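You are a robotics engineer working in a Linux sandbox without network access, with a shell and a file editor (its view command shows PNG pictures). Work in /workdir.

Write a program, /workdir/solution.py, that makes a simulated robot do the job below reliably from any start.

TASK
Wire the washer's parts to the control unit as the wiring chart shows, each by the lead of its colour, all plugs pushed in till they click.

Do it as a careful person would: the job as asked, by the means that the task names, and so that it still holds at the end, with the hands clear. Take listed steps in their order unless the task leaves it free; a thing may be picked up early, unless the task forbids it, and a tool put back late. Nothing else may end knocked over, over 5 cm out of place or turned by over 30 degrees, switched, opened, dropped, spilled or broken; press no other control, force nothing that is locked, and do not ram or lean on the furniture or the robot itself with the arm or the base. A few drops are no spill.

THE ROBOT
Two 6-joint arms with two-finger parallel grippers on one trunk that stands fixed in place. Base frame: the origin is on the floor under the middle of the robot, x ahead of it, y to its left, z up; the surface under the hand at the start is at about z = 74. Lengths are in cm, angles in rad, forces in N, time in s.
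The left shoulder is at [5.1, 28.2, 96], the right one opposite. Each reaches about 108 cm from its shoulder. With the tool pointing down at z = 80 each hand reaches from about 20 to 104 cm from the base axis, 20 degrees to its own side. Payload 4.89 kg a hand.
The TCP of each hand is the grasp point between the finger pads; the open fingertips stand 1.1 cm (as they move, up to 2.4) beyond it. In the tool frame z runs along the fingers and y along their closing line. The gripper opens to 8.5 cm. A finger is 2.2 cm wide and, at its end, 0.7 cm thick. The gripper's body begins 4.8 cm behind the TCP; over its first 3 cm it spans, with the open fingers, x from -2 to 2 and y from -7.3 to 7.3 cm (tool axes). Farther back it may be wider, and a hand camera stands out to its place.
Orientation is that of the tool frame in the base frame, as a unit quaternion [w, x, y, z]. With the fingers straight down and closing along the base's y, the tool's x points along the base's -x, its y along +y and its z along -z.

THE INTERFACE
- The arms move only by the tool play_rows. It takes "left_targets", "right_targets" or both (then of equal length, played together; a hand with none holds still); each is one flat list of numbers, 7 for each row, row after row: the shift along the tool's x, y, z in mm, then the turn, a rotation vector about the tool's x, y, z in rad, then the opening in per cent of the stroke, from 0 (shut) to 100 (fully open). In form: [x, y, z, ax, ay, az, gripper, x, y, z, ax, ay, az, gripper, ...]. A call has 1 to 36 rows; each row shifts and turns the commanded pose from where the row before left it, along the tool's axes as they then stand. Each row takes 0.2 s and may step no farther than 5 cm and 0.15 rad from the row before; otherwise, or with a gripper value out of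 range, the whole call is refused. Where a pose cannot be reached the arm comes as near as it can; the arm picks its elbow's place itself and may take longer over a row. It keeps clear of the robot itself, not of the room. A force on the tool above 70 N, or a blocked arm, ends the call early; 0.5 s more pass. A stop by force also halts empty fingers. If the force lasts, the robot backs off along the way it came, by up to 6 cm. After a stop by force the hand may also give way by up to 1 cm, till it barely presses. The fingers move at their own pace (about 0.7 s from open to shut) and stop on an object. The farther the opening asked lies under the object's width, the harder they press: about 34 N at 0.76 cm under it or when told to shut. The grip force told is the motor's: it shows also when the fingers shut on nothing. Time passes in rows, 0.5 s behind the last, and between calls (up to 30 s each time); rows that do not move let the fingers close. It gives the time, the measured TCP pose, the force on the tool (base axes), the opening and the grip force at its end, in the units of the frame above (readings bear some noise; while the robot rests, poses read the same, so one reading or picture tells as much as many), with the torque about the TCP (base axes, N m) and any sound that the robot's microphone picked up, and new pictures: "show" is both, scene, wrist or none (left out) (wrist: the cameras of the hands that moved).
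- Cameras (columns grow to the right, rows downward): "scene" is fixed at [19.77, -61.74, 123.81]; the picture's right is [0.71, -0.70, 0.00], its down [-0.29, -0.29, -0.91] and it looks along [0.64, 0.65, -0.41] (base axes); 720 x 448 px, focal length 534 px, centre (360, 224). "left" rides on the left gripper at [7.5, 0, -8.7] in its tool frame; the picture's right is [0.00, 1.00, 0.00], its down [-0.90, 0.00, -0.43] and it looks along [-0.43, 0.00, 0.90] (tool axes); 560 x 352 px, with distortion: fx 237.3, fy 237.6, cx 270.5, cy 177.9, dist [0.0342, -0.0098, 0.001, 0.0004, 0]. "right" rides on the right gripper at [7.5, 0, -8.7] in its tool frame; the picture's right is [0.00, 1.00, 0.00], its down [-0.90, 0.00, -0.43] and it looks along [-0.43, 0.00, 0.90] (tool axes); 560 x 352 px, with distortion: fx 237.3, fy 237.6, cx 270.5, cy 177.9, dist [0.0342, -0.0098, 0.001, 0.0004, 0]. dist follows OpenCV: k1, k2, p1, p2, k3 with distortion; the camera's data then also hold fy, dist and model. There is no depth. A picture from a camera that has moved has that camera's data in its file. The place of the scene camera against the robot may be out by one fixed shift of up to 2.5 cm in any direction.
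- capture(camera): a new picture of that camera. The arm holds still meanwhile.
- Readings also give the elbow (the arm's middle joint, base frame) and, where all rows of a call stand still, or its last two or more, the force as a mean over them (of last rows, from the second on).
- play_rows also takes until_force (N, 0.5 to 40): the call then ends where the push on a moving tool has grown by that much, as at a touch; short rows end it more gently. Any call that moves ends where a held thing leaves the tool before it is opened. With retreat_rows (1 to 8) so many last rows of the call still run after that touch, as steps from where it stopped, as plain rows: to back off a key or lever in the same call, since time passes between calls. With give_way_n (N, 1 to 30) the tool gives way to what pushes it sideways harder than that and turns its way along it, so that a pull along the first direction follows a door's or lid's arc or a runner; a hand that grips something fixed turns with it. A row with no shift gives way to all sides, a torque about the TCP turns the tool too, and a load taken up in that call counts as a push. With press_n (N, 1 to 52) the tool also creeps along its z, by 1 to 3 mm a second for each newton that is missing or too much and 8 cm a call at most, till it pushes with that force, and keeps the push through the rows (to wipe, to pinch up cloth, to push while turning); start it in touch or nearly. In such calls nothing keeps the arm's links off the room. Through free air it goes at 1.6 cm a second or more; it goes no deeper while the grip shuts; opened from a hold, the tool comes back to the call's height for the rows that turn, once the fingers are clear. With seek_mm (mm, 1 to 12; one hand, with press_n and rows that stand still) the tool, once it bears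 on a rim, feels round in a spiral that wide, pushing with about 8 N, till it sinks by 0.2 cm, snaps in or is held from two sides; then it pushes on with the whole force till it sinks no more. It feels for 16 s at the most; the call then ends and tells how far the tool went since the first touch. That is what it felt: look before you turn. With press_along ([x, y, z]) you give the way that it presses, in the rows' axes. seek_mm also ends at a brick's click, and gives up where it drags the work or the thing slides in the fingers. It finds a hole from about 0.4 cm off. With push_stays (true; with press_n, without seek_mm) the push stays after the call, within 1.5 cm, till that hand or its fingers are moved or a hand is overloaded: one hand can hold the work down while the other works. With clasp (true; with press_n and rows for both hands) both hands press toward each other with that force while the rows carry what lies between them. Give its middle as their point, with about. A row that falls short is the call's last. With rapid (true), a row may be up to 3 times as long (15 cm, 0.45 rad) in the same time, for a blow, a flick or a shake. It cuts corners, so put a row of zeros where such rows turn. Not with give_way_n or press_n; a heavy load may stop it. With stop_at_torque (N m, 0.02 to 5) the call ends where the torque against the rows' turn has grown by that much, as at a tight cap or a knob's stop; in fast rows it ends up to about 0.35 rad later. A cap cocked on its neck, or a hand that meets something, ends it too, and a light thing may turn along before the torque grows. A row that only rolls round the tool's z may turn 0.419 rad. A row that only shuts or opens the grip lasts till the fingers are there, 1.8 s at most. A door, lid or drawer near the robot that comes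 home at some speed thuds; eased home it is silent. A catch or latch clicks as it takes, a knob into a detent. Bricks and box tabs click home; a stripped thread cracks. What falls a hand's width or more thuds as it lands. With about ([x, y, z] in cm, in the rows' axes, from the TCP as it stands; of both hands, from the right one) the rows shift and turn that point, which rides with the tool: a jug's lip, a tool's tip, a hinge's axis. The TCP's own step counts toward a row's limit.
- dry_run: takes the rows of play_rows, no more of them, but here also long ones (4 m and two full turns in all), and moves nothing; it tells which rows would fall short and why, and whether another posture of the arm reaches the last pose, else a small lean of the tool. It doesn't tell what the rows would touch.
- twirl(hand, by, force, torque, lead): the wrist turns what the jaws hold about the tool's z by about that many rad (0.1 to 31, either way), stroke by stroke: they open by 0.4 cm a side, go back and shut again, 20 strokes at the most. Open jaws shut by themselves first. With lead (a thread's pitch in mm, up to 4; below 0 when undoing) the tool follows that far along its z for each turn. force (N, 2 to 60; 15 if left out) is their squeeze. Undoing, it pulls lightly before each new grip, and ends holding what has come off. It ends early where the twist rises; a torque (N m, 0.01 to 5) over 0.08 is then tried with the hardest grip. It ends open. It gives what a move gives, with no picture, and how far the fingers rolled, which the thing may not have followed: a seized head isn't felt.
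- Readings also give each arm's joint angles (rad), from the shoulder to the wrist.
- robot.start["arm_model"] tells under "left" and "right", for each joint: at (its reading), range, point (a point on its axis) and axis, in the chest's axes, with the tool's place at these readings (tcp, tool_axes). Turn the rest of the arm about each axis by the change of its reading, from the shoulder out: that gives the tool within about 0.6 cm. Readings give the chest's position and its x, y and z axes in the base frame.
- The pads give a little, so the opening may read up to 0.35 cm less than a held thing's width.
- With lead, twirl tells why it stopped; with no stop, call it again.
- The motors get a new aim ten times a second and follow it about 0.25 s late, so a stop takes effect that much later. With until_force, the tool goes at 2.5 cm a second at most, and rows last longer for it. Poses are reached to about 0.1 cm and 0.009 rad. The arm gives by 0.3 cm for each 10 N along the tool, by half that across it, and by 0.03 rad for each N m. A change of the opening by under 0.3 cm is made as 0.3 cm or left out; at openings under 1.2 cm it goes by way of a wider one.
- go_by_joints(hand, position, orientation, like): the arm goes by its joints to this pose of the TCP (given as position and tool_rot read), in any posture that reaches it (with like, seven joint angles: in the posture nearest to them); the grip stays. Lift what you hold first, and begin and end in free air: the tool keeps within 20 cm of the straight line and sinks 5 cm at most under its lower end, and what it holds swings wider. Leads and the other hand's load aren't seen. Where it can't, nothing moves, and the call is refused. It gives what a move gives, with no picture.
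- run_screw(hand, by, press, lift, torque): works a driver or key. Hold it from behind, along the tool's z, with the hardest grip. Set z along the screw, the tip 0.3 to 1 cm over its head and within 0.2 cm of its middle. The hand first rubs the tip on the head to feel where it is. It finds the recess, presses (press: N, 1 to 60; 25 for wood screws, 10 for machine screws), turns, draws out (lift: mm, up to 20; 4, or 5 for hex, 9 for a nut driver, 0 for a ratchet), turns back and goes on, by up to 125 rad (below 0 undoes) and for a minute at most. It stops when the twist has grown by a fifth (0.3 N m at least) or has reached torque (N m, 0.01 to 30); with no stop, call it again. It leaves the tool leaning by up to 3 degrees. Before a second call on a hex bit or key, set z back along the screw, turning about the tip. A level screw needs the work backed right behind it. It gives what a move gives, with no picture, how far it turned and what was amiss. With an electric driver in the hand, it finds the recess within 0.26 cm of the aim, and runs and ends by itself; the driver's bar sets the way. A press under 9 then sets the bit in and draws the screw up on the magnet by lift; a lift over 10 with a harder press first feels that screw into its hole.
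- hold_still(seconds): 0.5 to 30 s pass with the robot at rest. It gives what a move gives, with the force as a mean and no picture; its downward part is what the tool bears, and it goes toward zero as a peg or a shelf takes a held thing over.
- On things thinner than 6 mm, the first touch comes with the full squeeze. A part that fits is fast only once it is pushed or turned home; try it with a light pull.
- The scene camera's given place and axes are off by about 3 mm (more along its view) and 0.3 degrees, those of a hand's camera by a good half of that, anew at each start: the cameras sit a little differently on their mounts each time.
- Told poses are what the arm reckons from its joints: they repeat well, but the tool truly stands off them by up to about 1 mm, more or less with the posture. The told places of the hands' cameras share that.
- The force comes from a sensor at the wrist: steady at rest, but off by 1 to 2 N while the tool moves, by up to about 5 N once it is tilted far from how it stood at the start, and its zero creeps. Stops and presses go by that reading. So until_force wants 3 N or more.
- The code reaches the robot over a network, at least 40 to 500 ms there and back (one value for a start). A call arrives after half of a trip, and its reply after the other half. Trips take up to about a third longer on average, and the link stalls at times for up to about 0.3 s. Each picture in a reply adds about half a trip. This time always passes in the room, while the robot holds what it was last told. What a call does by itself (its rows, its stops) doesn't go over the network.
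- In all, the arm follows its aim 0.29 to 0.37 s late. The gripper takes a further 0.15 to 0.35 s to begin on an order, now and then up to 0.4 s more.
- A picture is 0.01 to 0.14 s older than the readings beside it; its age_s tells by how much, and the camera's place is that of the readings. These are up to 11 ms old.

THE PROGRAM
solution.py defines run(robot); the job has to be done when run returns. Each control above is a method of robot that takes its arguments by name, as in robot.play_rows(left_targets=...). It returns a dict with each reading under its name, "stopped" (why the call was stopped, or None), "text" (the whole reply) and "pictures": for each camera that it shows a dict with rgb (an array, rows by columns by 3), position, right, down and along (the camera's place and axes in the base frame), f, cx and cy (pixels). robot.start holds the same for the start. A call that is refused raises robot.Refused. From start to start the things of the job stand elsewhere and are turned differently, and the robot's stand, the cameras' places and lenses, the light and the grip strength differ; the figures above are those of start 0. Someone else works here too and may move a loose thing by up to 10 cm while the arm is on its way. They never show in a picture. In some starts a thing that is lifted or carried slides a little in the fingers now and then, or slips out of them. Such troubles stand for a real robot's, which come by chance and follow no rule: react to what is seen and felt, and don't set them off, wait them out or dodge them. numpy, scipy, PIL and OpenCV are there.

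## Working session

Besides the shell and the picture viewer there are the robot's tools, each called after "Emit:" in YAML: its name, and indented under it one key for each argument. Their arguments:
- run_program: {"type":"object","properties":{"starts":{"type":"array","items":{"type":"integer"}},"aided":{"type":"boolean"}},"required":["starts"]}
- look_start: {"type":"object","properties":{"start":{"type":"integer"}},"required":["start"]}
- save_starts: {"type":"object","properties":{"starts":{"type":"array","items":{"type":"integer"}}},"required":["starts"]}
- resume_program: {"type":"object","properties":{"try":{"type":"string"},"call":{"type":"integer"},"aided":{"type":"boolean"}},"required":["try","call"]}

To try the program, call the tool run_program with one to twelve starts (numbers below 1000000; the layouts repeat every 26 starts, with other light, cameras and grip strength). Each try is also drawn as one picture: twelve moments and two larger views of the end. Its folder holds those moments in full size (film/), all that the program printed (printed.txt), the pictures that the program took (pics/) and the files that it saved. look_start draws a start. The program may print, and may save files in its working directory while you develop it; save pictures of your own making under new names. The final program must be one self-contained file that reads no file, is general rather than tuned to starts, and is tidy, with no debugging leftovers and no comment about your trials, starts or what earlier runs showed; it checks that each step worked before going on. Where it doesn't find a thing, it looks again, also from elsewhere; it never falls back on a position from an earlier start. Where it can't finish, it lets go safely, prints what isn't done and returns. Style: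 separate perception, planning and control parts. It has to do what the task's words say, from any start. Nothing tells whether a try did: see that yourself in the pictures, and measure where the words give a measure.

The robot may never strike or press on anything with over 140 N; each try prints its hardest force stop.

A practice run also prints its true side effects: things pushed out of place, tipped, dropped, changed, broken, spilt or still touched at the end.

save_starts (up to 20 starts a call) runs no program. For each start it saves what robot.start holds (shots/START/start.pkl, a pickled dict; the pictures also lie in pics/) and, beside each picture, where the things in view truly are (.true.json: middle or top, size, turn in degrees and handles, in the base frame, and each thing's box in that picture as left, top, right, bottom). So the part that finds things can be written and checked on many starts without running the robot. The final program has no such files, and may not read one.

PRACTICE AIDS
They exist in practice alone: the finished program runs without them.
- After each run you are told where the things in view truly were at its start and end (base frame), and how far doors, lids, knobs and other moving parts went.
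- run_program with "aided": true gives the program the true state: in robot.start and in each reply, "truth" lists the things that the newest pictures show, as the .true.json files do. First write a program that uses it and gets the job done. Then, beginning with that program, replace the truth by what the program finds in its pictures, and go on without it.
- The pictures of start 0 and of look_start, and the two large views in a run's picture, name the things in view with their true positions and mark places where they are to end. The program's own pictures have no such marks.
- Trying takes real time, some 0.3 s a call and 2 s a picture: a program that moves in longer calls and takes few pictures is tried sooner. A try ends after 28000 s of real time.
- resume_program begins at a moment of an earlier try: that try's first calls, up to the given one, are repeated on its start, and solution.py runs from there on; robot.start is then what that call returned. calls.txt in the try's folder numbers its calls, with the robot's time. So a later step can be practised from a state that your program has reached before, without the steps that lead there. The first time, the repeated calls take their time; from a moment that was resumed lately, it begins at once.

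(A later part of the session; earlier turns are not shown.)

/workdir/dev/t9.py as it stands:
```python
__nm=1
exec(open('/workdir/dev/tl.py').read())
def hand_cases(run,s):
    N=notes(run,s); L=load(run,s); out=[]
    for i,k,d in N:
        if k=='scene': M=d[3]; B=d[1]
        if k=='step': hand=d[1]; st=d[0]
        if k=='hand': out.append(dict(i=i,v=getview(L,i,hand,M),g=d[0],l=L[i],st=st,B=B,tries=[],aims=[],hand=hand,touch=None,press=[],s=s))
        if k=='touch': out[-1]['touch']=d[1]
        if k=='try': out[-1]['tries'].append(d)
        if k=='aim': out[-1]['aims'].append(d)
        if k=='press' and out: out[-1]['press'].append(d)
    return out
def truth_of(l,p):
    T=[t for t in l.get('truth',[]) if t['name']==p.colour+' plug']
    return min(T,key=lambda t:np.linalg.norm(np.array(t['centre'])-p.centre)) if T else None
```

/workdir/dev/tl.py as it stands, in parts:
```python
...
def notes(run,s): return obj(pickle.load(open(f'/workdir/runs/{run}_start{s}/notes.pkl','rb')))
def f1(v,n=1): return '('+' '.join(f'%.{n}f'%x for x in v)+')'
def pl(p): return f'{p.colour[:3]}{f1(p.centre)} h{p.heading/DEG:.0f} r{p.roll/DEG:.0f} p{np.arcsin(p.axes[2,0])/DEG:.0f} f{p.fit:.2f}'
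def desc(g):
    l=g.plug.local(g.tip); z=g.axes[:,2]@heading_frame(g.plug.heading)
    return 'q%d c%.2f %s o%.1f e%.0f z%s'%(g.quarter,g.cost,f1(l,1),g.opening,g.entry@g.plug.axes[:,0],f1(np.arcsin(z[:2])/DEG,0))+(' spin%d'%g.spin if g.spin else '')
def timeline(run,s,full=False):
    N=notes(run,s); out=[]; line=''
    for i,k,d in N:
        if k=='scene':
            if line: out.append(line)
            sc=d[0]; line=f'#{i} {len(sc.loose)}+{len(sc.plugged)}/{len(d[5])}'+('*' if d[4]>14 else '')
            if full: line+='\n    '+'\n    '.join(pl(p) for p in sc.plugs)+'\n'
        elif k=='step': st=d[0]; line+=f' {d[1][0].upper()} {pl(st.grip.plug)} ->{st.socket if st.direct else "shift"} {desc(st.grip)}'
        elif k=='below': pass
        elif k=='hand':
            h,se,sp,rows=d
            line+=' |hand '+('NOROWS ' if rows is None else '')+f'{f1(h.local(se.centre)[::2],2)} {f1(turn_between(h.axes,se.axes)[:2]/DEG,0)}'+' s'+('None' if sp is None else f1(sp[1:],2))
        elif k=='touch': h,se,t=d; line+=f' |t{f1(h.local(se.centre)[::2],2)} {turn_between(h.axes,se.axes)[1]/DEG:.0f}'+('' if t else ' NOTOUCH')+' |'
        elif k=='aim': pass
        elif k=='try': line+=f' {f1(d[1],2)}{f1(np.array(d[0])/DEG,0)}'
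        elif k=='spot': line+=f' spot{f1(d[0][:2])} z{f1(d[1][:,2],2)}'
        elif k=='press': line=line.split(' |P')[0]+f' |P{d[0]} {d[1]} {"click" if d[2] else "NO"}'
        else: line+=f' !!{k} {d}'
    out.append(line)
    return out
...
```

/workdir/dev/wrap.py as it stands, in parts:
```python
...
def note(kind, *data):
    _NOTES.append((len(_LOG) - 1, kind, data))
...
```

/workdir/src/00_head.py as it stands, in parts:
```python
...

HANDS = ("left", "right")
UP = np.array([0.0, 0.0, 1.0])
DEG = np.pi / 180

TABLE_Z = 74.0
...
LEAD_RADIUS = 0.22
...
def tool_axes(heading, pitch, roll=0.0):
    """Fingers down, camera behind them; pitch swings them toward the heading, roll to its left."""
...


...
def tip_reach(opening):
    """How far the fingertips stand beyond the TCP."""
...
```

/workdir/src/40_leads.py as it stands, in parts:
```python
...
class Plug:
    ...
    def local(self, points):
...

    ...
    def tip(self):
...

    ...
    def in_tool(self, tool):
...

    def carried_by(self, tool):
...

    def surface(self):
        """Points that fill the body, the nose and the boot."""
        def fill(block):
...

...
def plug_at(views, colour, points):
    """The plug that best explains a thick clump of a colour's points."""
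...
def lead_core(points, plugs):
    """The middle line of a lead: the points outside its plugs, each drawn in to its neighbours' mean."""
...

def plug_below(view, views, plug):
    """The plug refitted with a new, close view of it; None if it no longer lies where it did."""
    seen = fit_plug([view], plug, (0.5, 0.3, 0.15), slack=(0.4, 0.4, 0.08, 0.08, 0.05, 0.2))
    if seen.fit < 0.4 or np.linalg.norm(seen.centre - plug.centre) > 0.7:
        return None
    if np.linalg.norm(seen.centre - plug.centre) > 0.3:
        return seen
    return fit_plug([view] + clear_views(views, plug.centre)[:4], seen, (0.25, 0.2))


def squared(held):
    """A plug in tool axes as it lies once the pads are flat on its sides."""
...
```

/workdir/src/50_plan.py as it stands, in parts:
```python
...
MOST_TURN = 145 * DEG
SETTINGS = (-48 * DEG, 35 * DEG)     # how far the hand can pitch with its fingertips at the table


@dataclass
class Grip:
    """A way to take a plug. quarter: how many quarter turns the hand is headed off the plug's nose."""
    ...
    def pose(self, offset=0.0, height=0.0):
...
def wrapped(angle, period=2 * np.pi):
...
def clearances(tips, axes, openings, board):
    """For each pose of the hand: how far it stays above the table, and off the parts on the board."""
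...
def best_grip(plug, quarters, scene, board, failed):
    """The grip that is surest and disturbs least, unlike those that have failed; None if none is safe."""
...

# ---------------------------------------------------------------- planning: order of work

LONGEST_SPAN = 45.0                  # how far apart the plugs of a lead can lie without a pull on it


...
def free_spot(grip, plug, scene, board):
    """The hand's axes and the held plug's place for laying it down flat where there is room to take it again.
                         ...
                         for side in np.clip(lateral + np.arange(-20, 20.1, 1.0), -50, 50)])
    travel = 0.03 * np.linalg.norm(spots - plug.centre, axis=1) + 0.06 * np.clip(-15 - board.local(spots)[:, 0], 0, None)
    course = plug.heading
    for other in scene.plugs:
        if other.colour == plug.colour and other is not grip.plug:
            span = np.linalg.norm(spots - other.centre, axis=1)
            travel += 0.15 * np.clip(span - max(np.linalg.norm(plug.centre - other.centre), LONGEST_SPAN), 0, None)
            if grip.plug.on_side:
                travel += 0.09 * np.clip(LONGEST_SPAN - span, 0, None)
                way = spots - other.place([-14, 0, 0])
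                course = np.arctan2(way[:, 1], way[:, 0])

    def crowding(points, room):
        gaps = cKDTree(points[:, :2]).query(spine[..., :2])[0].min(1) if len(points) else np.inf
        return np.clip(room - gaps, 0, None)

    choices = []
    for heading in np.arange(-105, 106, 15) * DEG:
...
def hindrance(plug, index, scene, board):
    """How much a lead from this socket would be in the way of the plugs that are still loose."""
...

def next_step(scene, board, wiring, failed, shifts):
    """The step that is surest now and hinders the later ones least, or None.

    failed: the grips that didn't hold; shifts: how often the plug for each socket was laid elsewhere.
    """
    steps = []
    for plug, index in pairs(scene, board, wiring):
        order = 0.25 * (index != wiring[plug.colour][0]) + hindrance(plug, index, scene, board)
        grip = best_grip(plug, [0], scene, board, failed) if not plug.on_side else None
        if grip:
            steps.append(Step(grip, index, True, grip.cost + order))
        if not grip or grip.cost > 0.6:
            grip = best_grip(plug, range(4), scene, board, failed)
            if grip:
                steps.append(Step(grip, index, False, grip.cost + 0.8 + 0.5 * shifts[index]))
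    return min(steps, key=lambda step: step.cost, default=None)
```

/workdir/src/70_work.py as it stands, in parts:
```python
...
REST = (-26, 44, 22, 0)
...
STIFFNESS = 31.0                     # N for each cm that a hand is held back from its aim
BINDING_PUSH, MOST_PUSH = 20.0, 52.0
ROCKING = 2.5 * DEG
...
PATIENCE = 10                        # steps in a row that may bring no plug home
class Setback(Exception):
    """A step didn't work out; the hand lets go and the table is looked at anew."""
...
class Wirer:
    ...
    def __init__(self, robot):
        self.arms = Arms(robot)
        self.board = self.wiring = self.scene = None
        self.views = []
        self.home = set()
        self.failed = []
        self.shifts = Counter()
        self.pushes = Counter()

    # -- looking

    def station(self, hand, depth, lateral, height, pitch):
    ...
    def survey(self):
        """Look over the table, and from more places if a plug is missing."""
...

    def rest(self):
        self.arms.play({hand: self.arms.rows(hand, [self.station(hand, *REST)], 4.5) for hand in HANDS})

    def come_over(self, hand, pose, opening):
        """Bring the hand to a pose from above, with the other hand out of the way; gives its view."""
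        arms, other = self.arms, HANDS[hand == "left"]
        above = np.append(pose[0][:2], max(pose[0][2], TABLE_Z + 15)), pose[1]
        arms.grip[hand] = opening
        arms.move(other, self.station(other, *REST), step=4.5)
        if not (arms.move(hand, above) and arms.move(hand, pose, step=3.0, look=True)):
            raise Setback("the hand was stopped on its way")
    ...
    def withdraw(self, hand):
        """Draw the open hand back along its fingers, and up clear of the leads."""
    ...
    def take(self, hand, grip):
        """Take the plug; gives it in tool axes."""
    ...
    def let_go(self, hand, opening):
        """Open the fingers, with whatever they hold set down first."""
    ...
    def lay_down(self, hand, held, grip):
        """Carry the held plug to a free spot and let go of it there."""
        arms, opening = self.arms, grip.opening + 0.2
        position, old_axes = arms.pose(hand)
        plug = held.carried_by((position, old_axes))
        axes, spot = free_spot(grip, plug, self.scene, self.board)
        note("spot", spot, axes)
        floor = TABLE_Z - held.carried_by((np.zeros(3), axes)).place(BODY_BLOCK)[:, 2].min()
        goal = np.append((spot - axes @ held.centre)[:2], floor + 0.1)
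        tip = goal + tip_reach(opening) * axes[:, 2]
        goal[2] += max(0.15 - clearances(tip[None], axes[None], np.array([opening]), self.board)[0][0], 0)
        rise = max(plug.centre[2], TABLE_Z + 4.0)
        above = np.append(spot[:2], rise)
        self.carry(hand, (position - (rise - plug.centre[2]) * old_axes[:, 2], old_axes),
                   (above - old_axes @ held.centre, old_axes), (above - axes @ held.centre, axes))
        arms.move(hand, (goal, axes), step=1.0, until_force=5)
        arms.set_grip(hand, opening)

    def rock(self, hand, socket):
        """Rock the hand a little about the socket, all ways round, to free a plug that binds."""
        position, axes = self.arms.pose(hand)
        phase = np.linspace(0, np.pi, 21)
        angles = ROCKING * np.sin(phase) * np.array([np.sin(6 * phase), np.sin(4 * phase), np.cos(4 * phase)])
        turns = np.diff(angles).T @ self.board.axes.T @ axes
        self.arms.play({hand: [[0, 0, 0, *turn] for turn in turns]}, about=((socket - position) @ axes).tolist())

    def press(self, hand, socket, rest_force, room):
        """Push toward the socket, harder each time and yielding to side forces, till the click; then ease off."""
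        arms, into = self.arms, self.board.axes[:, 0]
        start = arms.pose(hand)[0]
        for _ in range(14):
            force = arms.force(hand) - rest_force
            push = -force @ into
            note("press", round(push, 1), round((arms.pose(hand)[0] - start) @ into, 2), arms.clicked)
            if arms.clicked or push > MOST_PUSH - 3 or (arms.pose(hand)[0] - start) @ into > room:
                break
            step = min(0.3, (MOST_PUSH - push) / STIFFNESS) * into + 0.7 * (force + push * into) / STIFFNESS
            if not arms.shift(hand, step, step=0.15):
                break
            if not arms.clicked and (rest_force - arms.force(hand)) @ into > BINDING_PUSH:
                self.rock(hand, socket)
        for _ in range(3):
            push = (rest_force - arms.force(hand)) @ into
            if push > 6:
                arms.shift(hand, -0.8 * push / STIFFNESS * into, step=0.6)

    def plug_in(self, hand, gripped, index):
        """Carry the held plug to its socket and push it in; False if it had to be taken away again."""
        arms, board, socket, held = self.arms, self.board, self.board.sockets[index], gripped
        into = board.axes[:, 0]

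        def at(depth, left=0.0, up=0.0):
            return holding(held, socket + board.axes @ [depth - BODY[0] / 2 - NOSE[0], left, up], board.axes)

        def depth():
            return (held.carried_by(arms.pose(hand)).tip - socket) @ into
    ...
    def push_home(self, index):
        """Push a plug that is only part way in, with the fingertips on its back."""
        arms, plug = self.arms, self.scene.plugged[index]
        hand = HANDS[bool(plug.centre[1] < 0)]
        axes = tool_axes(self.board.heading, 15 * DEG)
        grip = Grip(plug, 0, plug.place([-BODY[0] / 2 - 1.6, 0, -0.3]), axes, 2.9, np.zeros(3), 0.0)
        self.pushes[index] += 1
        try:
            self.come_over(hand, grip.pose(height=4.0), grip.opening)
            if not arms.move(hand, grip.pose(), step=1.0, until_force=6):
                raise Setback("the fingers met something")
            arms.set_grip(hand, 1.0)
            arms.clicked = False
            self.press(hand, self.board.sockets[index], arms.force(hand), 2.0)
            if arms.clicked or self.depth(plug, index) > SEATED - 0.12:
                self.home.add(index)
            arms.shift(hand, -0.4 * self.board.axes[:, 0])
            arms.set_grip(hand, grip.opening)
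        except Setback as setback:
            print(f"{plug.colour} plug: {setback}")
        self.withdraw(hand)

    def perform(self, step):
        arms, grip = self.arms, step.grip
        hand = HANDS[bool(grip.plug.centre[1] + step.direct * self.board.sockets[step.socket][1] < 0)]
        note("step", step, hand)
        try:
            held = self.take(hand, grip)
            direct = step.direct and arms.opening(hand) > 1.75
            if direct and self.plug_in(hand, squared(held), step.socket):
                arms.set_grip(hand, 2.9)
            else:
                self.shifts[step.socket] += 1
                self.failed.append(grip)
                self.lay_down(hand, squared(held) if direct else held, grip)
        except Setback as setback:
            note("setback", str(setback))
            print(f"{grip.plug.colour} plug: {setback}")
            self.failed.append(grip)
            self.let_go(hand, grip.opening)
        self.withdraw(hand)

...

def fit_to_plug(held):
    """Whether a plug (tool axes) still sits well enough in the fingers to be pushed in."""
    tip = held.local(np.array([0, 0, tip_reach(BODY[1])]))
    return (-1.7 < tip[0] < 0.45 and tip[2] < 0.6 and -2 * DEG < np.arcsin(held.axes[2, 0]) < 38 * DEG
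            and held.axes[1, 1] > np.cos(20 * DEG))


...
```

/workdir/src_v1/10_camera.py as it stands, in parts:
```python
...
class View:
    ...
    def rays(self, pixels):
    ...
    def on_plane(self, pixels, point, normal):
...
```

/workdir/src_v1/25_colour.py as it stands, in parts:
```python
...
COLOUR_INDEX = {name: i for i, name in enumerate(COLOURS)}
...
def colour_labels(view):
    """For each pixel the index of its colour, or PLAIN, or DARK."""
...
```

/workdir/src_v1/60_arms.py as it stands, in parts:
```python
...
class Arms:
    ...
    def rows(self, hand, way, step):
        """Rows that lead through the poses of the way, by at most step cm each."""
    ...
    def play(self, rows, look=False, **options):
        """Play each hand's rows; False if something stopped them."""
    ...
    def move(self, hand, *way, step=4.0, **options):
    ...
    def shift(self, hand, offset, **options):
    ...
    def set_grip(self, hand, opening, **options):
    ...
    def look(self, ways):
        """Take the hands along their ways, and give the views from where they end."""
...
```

```bash
cd /workdir; cp -r src src_v2; python3 - <<'EOF'
p='src/40_leads.py'; s=open(p).read()
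s=s.replace('''def plug_below(view''','''def lead_on_table(view, colour):
    """Points of a lead that lies on the table, from one view."""
    pixels = np.argwhere(colour_labels(view) == COLOUR_INDEX[colour])[:, ::-1]
    if len(pixels) == 0:
        return np.zeros((0, 3))
    points = view.on_plane(pixels, (TABLE_Z + LEAD_RADIUS) * UP, UP)
    return lead_core(points[(view.rays(pixels)[:, 2] < -0.3)], [])


def plug_below(view''')
open(p,'w').write(s)

p='src/50_plan.py'; s=open(p).read()
s=s.replace('''# ---------------------------------------------------------------- planning: order of work

LONGEST_SPAN = 45.0                  # how far apart the plugs of a lead can lie without a pull on it
''','''def other_points(scene, colour):
    """Points of all leads and plugs but those of one colour."""
    return np.vstack([points for other, points in scene.leads.items() if other != colour]
                     + [plug.surface() for plug in scene.plugs if plug.colour != colour])


def gaps(places, points):
    """How far each place is from the nearest of the points, seen from above."""
    return cKDTree(points[:, :2]).query(places[..., :2])[0] if len(points) else np.full(places.shape[:-1], np.inf)


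def pin_spot(plug, scene, board):
    """Where a second hand can hold the lead down behind the plug, or None."""
    points = scene.leads[plug.colour]
    behind = -plug.local(points)[:, 0]
    points = points[(behind > PIN_DISTANCE - 1) & (np.linalg.norm(points - plug.centre, axis=1) < PIN_DISTANCE + 4)
                    & (board.local(points)[:, 0] < -6)]
    if len(points) == 0:
        return None
    crowding = np.clip(2.0 - gaps(points, other_points(scene, plug.colour)), 0, None)
    return points[np.argmin(crowding + 0.3 * np.linalg.norm(points - plug.centre, axis=1))]


# ---------------------------------------------------------------- planning: order of work

LONGEST_SPAN = 45.0                  # how far apart the plugs of a lead can lie without a pull on it
TWO_HANDED = 42.0                    # how far to a side the hands can work on a plug together
''')
s=s.replace('''SETTINGS = (-48 * DEG, 35 * DEG)     # how far the hand can pitch with its fingertips at the table
''','''SETTINGS = (-48 * DEG, 35 * DEG)     # how far the hand can pitch with its fingertips at the table
PIN_DISTANCE = 12.0                  # room that a hand on the plug needs behind it
''')
s=s.replace('''                travel += 0.09 * np.clip(LONGEST_SPAN - span, 0, None)
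''','''                travel += 0.06 * np.clip(LONGEST_SPAN - span, 0, None) + 0.3 * np.clip(np.abs(spots[:, 1]) - TWO_HANDED, 0, None)
''')
s=s.replace('''        gaps = cKDTree(points[:, :2]).query(spine[..., :2])[0].min(1) if len(points) else np.inf
        return np.clip(room - gaps, 0, None)
''','''        return np.clip(room - gaps(spine, points).min(1), 0, None)
''')
s=s.replace('''def next_step(scene''','''def front(points, board):
    """The point of a lead that lies nearest to the robot, and its depth."""
    points = points[points[:, 2] < TABLE_Z + 2]
    depths = board.local(points)[:, 0]
    return (points[np.argmin(depths)], depths.min()) if len(points) else (None, 0.0)


def next_haul(scene, board, wiring):
    """For a lead whose plug hangs over the table's front edge: a grip on the lead and where to draw it; else None."""
    for colour, sockets in wiring.items():
        plugs = [plug for plug in scene.plugs if plug.colour == colour]
        points = scene.leads[colour]
        end, depth = front(points, board)
        if len(plugs) != 1 or depth > -22:
            continue
        reach = np.linalg.norm(points - end, axis=1)
        places = points[(reach > 2) & (reach < 8)]
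        if len(places) < 4:
            continue
        crowding = np.clip(3.0 - gaps(places, other_points(scene, colour)), 0, None)
        place = places[np.argmin(crowding + 0.1 * np.linalg.norm(places - end, axis=1))]
        near = points[np.linalg.norm(points - place, axis=1) < 2]
        along = np.linalg.svd(near[:, :2] - near[:, :2].mean(0))[2][0]
        axes = tool_axes(wrapped(np.arctan2(along[1], along[0]), np.pi), 0)
        anchor, empty = board.local(plugs[0].centre), board.local(board.sockets[[i for i in sockets if i not in scene.plugged]])
        swing = np.sqrt(max(np.linalg.norm(place - plugs[0].centre) ** 2 - (anchor[0] + 8) ** 2, 0))
        goal = board.place([-8, anchor[1] + swing * np.sign(empty[-1, 1] - anchor[1]), 0])
        return Grip(plugs[0], 0, place - 0.15 * UP, axes, 2.4, np.zeros(3), 0.0), goal
    return None


def next_step(scene''')
s=s.replace('''        order = 0.25 * (index != wiring[plug.colour][0]) + hindrance(plug, index, scene, board)
''','''        urgency = 0.12 * np.clip(-21 - front(scene.leads[plug.colour], board)[1], 0, 5)
        order = 0.25 * (index != wiring[plug.colour][0]) + hindrance(plug, index, scene, board) - urgency
''').replace("grip.cost + 0.8 + 0.5 * shifts[index]))","grip.cost + 0.8 + 0.5 * shifts[index] - urgency))")
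s=s.replace('''    """The step that is surest now and hinders the later ones least, or None.

''','''    """The step that is surest now and hinders the later ones least, or None; leads at the table's edge go first.

''')
open(p,'w').write(s)

p='src/70_work.py'; s=open(p).read()
s=s.replace('''    def rest(self):
        self.arms.play({hand: self.arms.rows(hand, [self.station(hand, *REST)], 4.5) for hand in HANDS})

    def come_over(self, hand, pose, opening):
        """Bring the hand to a pose from above, with the other hand out of the way; gives its view."""
        arms, other = self.arms, HANDS[hand == "left"]
        above = np.append(pose[0][:2], max(pose[0][2], TABLE_Z + 15)), pose[1]
        arms.grip[hand] = opening
        arms.move(other, self.station(other, *REST), step=4.5)
''','''    def rest(self, hands=HANDS):
        self.arms.play({hand: self.arms.rows(hand, [self.station(hand, *REST)], 4.5) for hand in hands})

    def free_hand(self, lateral):
        """The hand for work on this side, with the other one out of its way."""
        hand = HANDS[bool(lateral < 0)]
        self.rest([OTHER[hand]])
        return hand

    def come_over(self, hand, pose, opening):
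        """Bring the hand to a pose from above; gives its view."""
        arms = self.arms
        above = np.append(pose[0][:2], max(pose[0][2], TABLE_Z + 15)), pose[1]
        arms.grip[hand] = opening
''')
s=s.replace('''        """Carry the held plug to a free spot and let go of it there."""
        arms, opening = self.arms, grip.opening + 0.2
''','''        """Carry the held plug to a free spot and set it down flat."""
        arms = self.arms
''').replace('''        tip = goal + tip_reach(opening) * axes[:, 2]
        goal[2] += max(0.15 - clearances(tip[None], axes[None], np.array([opening]), self.board)[0][0], 0)
''','''        tip = goal + tip_reach(grip.opening) * axes[:, 2]
        goal[2] += max(0.15 - clearances(tip[None], axes[None], np.array([grip.opening + 0.2]), self.board)[0][0], 0)
''').replace('''        arms.move(hand, (goal, axes), step=1.0, until_force=5)
        arms.set_grip(hand, opening)

''','''        arms.move(hand, (goal, axes), step=1.0, until_force=5)

    def pin_lead(self, hand, plug):
        """Hold the lead down behind the plug with shut fingers that lean away from it."""
        arms, side = self.arms, 1 if hand == "left" else -1
        axes = tool_axes(wrapped(plug.heading + side * np.pi / 2), 0, -side * 50 * DEG)

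        def over(point, height):
            return np.append(point[:2], TABLE_Z + height) - tip_reach(0) * axes[:, 2], axes

        view = self.come_over(hand, over(plug.place([-PIN_DISTANCE - 2, 0, 0]), 8), 0.0)
        self.scene.leads[plug.colour] = lead_on_table(view, plug.colour)
        spot = pin_spot(plug, self.scene, self.board)
        note("pin", plug, spot)
        if spot is None or not arms.move(hand, over(spot, 4), step=2.0):
            raise Setback("its lead can't be held down")
        if arms.move(hand, over(spot, 0.3), step=1.0, until_force=4):
            raise Setback("the fingers didn't reach its lead")
        arms.shift(hand, -0.25 * UP)

    def regrip(self, hand, held, grip):
        """Take a plug that was just laid flat by its sides, while the other hand keeps its lead from twisting back."""
        arms, other = self.arms, OTHER[hand]
        position, axes = arms.pose(hand)
        plug = held.carried_by((position, axes))
        try:
            self.pin_lead(other, plug)
            arms.set_grip(hand, grip.opening + 0.2)
            self.views = arms.look({hand: [(position - 6 * axes[:, 2], axes)]})
            axes = tool_axes(plug.heading, 8 * DEG)
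            self.views.append(self.come_over(hand, (plug.centre - 8 * axes[:, 2], axes), 3.5))
            plug = plug_at(self.views, plug.colour, plug.surface())
            note("flat", plug)
            if plug is None or plug.fit < 0.4 or plug.on_side:
                raise Setback("it didn't stay flat")
            self.scene.loose = [plug if old is grip.plug else old for old in self.scene.loose]
            grip = best_grip(plug, [0], self.scene, self.board, [])
            if grip is None:
                raise Setback("there is no room to take it")
            note("regrip", grip)
            return self.take(hand, grip), grip
        finally:
            self.withdraw(other)
            self.rest([other])

''')
s=s.replace('''            if arms.clicked or push > MOST_PUSH - 3 or (arms.pose(hand)[0] - start) @ into > room:
''','''            if push > (SEATING_PUSH if arms.clicked else MOST_PUSH - 3) or (arms.pose(hand)[0] - start) @ into > room:
''').replace('BINDING_PUSH, MOST_PUSH = 20.0, 52.0','SEATING_PUSH, BINDING_PUSH, MOST_PUSH = 12.0, 20.0, 52.0')
s=s.replace('''        hand = HANDS[bool(plug.centre[1] < 0)]
        axes = tool_axes(self.board.heading, 15 * DEG)''','''        hand = self.free_hand(plug.centre[1])
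        axes = tool_axes(self.board.heading, 15 * DEG)''')
a=s.index('    def perform(self'); b=s.index('def fit_to_plug')
s=s[:a]+'''    def haul(self, grip, goal):
        """Draw a lead that hangs over the table's edge toward the sockets."""
        arms, hand = self.arms, self.free_hand(grip.tip[1] + goal[1])
        self.hauls += 1
        note("haul", grip, goal, hand)
        try:
            self.come_over(hand, grip.pose(height=4.0), grip.opening)
            arms.move(hand, grip.pose(), step=1.0, until_force=6)
            arms.set_grip(hand, 0.0)
            if not 0.1 < arms.opening(hand) < 0.7:
                raise Setback(f"the fingers closed to {arms.opening(hand):.2f} cm")
            arms.move(hand, grip.pose(height=6.0), grip.pose(goal - grip.tip, 12.0), step=1.5, until_force=8)
            position, axes = arms.pose(hand)
            arms.move(hand, (np.append(position[:2], TABLE_Z + 3.4), axes), step=1.0, until_force=5)
        except Setback as setback:
            print(f"{grip.plug.colour} lead: {setback}")
        arms.set_grip(hand, grip.opening)
        self.withdraw(hand)

    def perform(self, step):
        arms, grip, direct = self.arms, step.grip, step.direct
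        plug, socket = grip.plug, self.board.sockets[step.socket]
        hand = self.free_hand(plug.centre[1] + (socket[1] if direct else 15 * plug.on_side * plug.axes[1, 0]))
        note("step", step, hand)
        try:
            held = self.take(hand, grip)
            if not direct:
                self.shifts[step.socket] += 1
                self.failed.append(grip)
                self.lay_down(hand, held, grip)
                if grip.spin and can_regrip(hand, held.carried_by(arms.pose(hand)), socket):
                    held, grip = self.regrip(hand, held, grip)
                    direct = True
            if direct and not (arms.opening(hand) > 1.75 and self.plug_in(hand, squared(held), step.socket)):
                self.shifts[step.socket] += 1
                self.failed.append(grip)
                self.lay_down(hand, squared(held) if arms.opening(hand) > 1.75 else held, grip)
            arms.set_grip(hand, 2.9 if direct else grip.opening + 0.2)
        except Setback as setback:
            note("setback", str(setback))
            print(f"{plug.colour} plug: {setback}")
            self.failed.append(grip)
            self.let_go(hand, grip.opening)
        self.withdraw(hand)

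    def wire(self):
        """Work till all plugs are home or nothing more can be done; gives the sockets that are left."""
        most, idle = 0, 0
        while True:
            self.survey()
            most, idle = max(most, len(self.home)), 0 if len(self.home) > most else idle + 1
            if idle > PATIENCE:
                break
            halfway = [index for index in self.scene.plugged if index not in self.home and self.pushes[index] < 3]
            if halfway:
                self.push_home(halfway[0])
            elif self.hauls < 6 and (haul := next_haul(self.scene, self.board, self.wiring)):
                self.haul(*haul)
            elif step := next_step(self.scene, self.board, self.wiring, self.failed, self.shifts):
                self.perform(step)
            else:
                break
        self.rest()
        return [index for index in range(len(self.board.sockets)) if index not in self.home]


def can_regrip(hand, plug, socket):
    """Whether the plug's lead runs toward the other hand, and this hand reaches the socket."""
    side = 1 if hand == "left" else -1
    return side * plug.axes[1, 0] > 0.5 and side * socket[1] > -12


'''+s[b:]
s=s.replace("        self.pushes = Counter()\n","        self.pushes = Counter()\n        self.hauls = 0\n")
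open(p,'w').write(s)
p='src/00_head.py'; s=open(p).read()
s=s.replace('HANDS = ("left", "right")\n','HANDS = ("left", "right")\nOTHER = {"left": "right", "right": "left"}\n')
open(p,'w').write(s)
p='dev/tl.py'; s=open(p).read()
s=s.replace("        elif k=='aim': pass\n","""        elif k=='aim': pass
        elif k=='pin': line+=f' pin[{pl(d[0])} at {d[1] is not None and f1(d[0].local(d[1]))}]'
        elif k=='flat': line+=f' flat[{d[0] and pl(d[0])}]'
        elif k=='regrip': line+=' '+desc(d[0])
        elif k=='haul': line+=f' HAUL {d[2]} {d[0].plug.colour} {f1(d[0].tip)} -> {f1(d[1])}'
""")
open(p,'w').write(s)
EOF
cat > dev/t27.py <<'EOF'
exec(open('/workdir/dev/t9.py').read())
from collections import Counter
for run,s,calls in (('012',16,(14,42,69,97,247,312)),('012',17,(119,264,310,346))):
    for i,k,d in notes(run,s):
        if k=='scene' and i in calls:
            sc,B,W=d[:3]; h=next_haul(sc,B,W); st=next_step(sc,B,W,[],Counter())
            print(s,i,{c:round(front(P,B)[1]) for c,P in sc.leads.items()},h and (f1(h[0].tip),f1(h[0].axes[:,0]),f1(h[1])),st and (pl(st.grip.plug),st.socket,st.direct,round(st.cost,2)))
            if st and st.grip.spin:
                ax,spot=free_spot(st.grip,st.grip.plug,sc,B); after=st.grip.plug.in_tool(st.grip.pose()).carried_by((np.zeros(3),ax)); print('   ',f1(spot),pl(after))
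EOF
python3 dev/t27.py
```

```text
16 14 {'yellow': -5, 'red': -24, 'green': -20, 'purple': -10, 'blue': -12} None ('blu(74.1 -21.8 74.7) h-100 r0 p1 f0.86', 6, True, np.float64(0.03))
16 42 {'yellow': -5, 'red': -24, 'green': -20, 'purple': -10, 'blue': -17} None ('gre(72.5 28.5 74.8) h69 r-0 p-0 f0.91', 4, True, np.float64(0.0))
16 69 {'yellow': -23, 'red': -24, 'green': -23, 'purple': -10, 'blue': -17} None ('red(68.9 -18.4 74.8) h-69 r0 p-0 f0.83', 3, True, np.float64(0.11))
16 97 {'yellow': -5, 'red': -26, 'green': -26, 'purple': -10, 'blue': -17} None ('yel(84.2 -28.5 74.7) h-87 r-1 p0 f0.85', 7, False, np.float64(0.86))
16 247 {'yellow': -16, 'red': -25, 'green': -22, 'purple': -18, 'blue': -18} ('(63.0 -2.7 75.0)', '(-1.0 0.2 0.0)', '(77.9 25.9 74.0)') ('yel(81.5 26.1 74.8) h82 r-0 p-1 f0.88', 2, True, np.float64(0.33))
16 312 {'yellow': -20, 'red': -25, 'green': -22, 'purple': -18, 'blue': -22} ('(64.7 -3.0 75.5)', '(-1.0 0.1 0.0)', '(77.9 24.2 74.0)') None
17 119 {'yellow': -11, 'red': -13, 'green': -16, 'purple': -26, 'blue': -12} None ('yel(73.8 -28.6 74.9) h-105 r-0 p-2 f0.88', 7, True, np.float64(0.25))
17 264 {'yellow': -19, 'red': -18, 'green': -16, 'purple': -25, 'blue': -19} None ('gre(82.1 -44.0 74.9) h-63 r90 p-0 f0.89', 8, False, np.float64(0.92))
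    (65.9 -42.0 74.8) gre(-1.6 0.5 -1.9) h-90 r10 p-0 f0.89
17 310 {'yellow': -20, 'red': -18, 'green': -22, 'purple': -19, 'blue': -19} None ('gre(63.3 -47.0 75.0) h-105 r-90 p-0 f0.82', 8, False, np.float64(0.8))
    (67.9 -42.0 74.8) gre(-1.6 0.5 -1.9) h-90 r-170 p-0 f0.82
17 346 {'yellow': -20, 'red': -17, 'green': -17, 'purple': -18, 'blue': -19} None ('gre(69.0 -48.2 75.0) h-90 r-90 p-0 f0.88', 8, False, np.float64(0.92))
    (65.9 -42.2 74.8) gre(-1.7 0.1 -1.9) h-75 r-170 p-0 f0.88
```

```bash
cd /workdir; ls; ls src dev; wc -l src/*.py; cat dev/build.sh
```

```text
__pycache__
dev
pics
runs
shots
solution.py
src
src_v1
src_v2
start0
view
dev:
build.sh
e1.py
e2.py
e3.py
e4.py
e5.py
exp.py
exp_press.py
exp_wire.py
exp_wire1.py
geo.py
hand009.pkl
ik.py
lib0.py
load.py
mkstate.py
montage.py
state.py
t1.py
t10.py
t11.py
t12.py
t13.py
t14.py
t15.py
t16.py
t17.py
t18.py
t19.py
t2.py
t20.py
t21.py
t22.py
t23.py
t24.py
t25.py
t26.py
t27.py
t3.py
t4.py
t5.py
t6.py
t7.py
t8.py
t9.py
tl.py
wrap.py

src:
00_head.py
10_camera.py
20_sockets.py
25_colour.py
30_chart.py
40_leads.py
50_plan.py
60_arms.py
70_work.py
   68 src/00_head.py
  134 src/10_camera.py
  138 src/20_sockets.py
   28 src/25_colour.py
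  114 src/30_chart.py
  355 src/40_leads.py
  276 src/50_plan.py
   70 src/60_arms.py
  420 src/70_work.py
 1603 total
#!/bin/bash
# usage: build.sh [extra files...]   (no arguments: the final file, without note() lines)
cd /workdir
if [ $# -eq 0 ]; then cat src/*.py | grep -v '^ *note(' > solution.py; else cat src/*.py "$@" dev/wrap.py > solution.py; fi
python3 -m py_compile solution.py && wc -l solution.py
```

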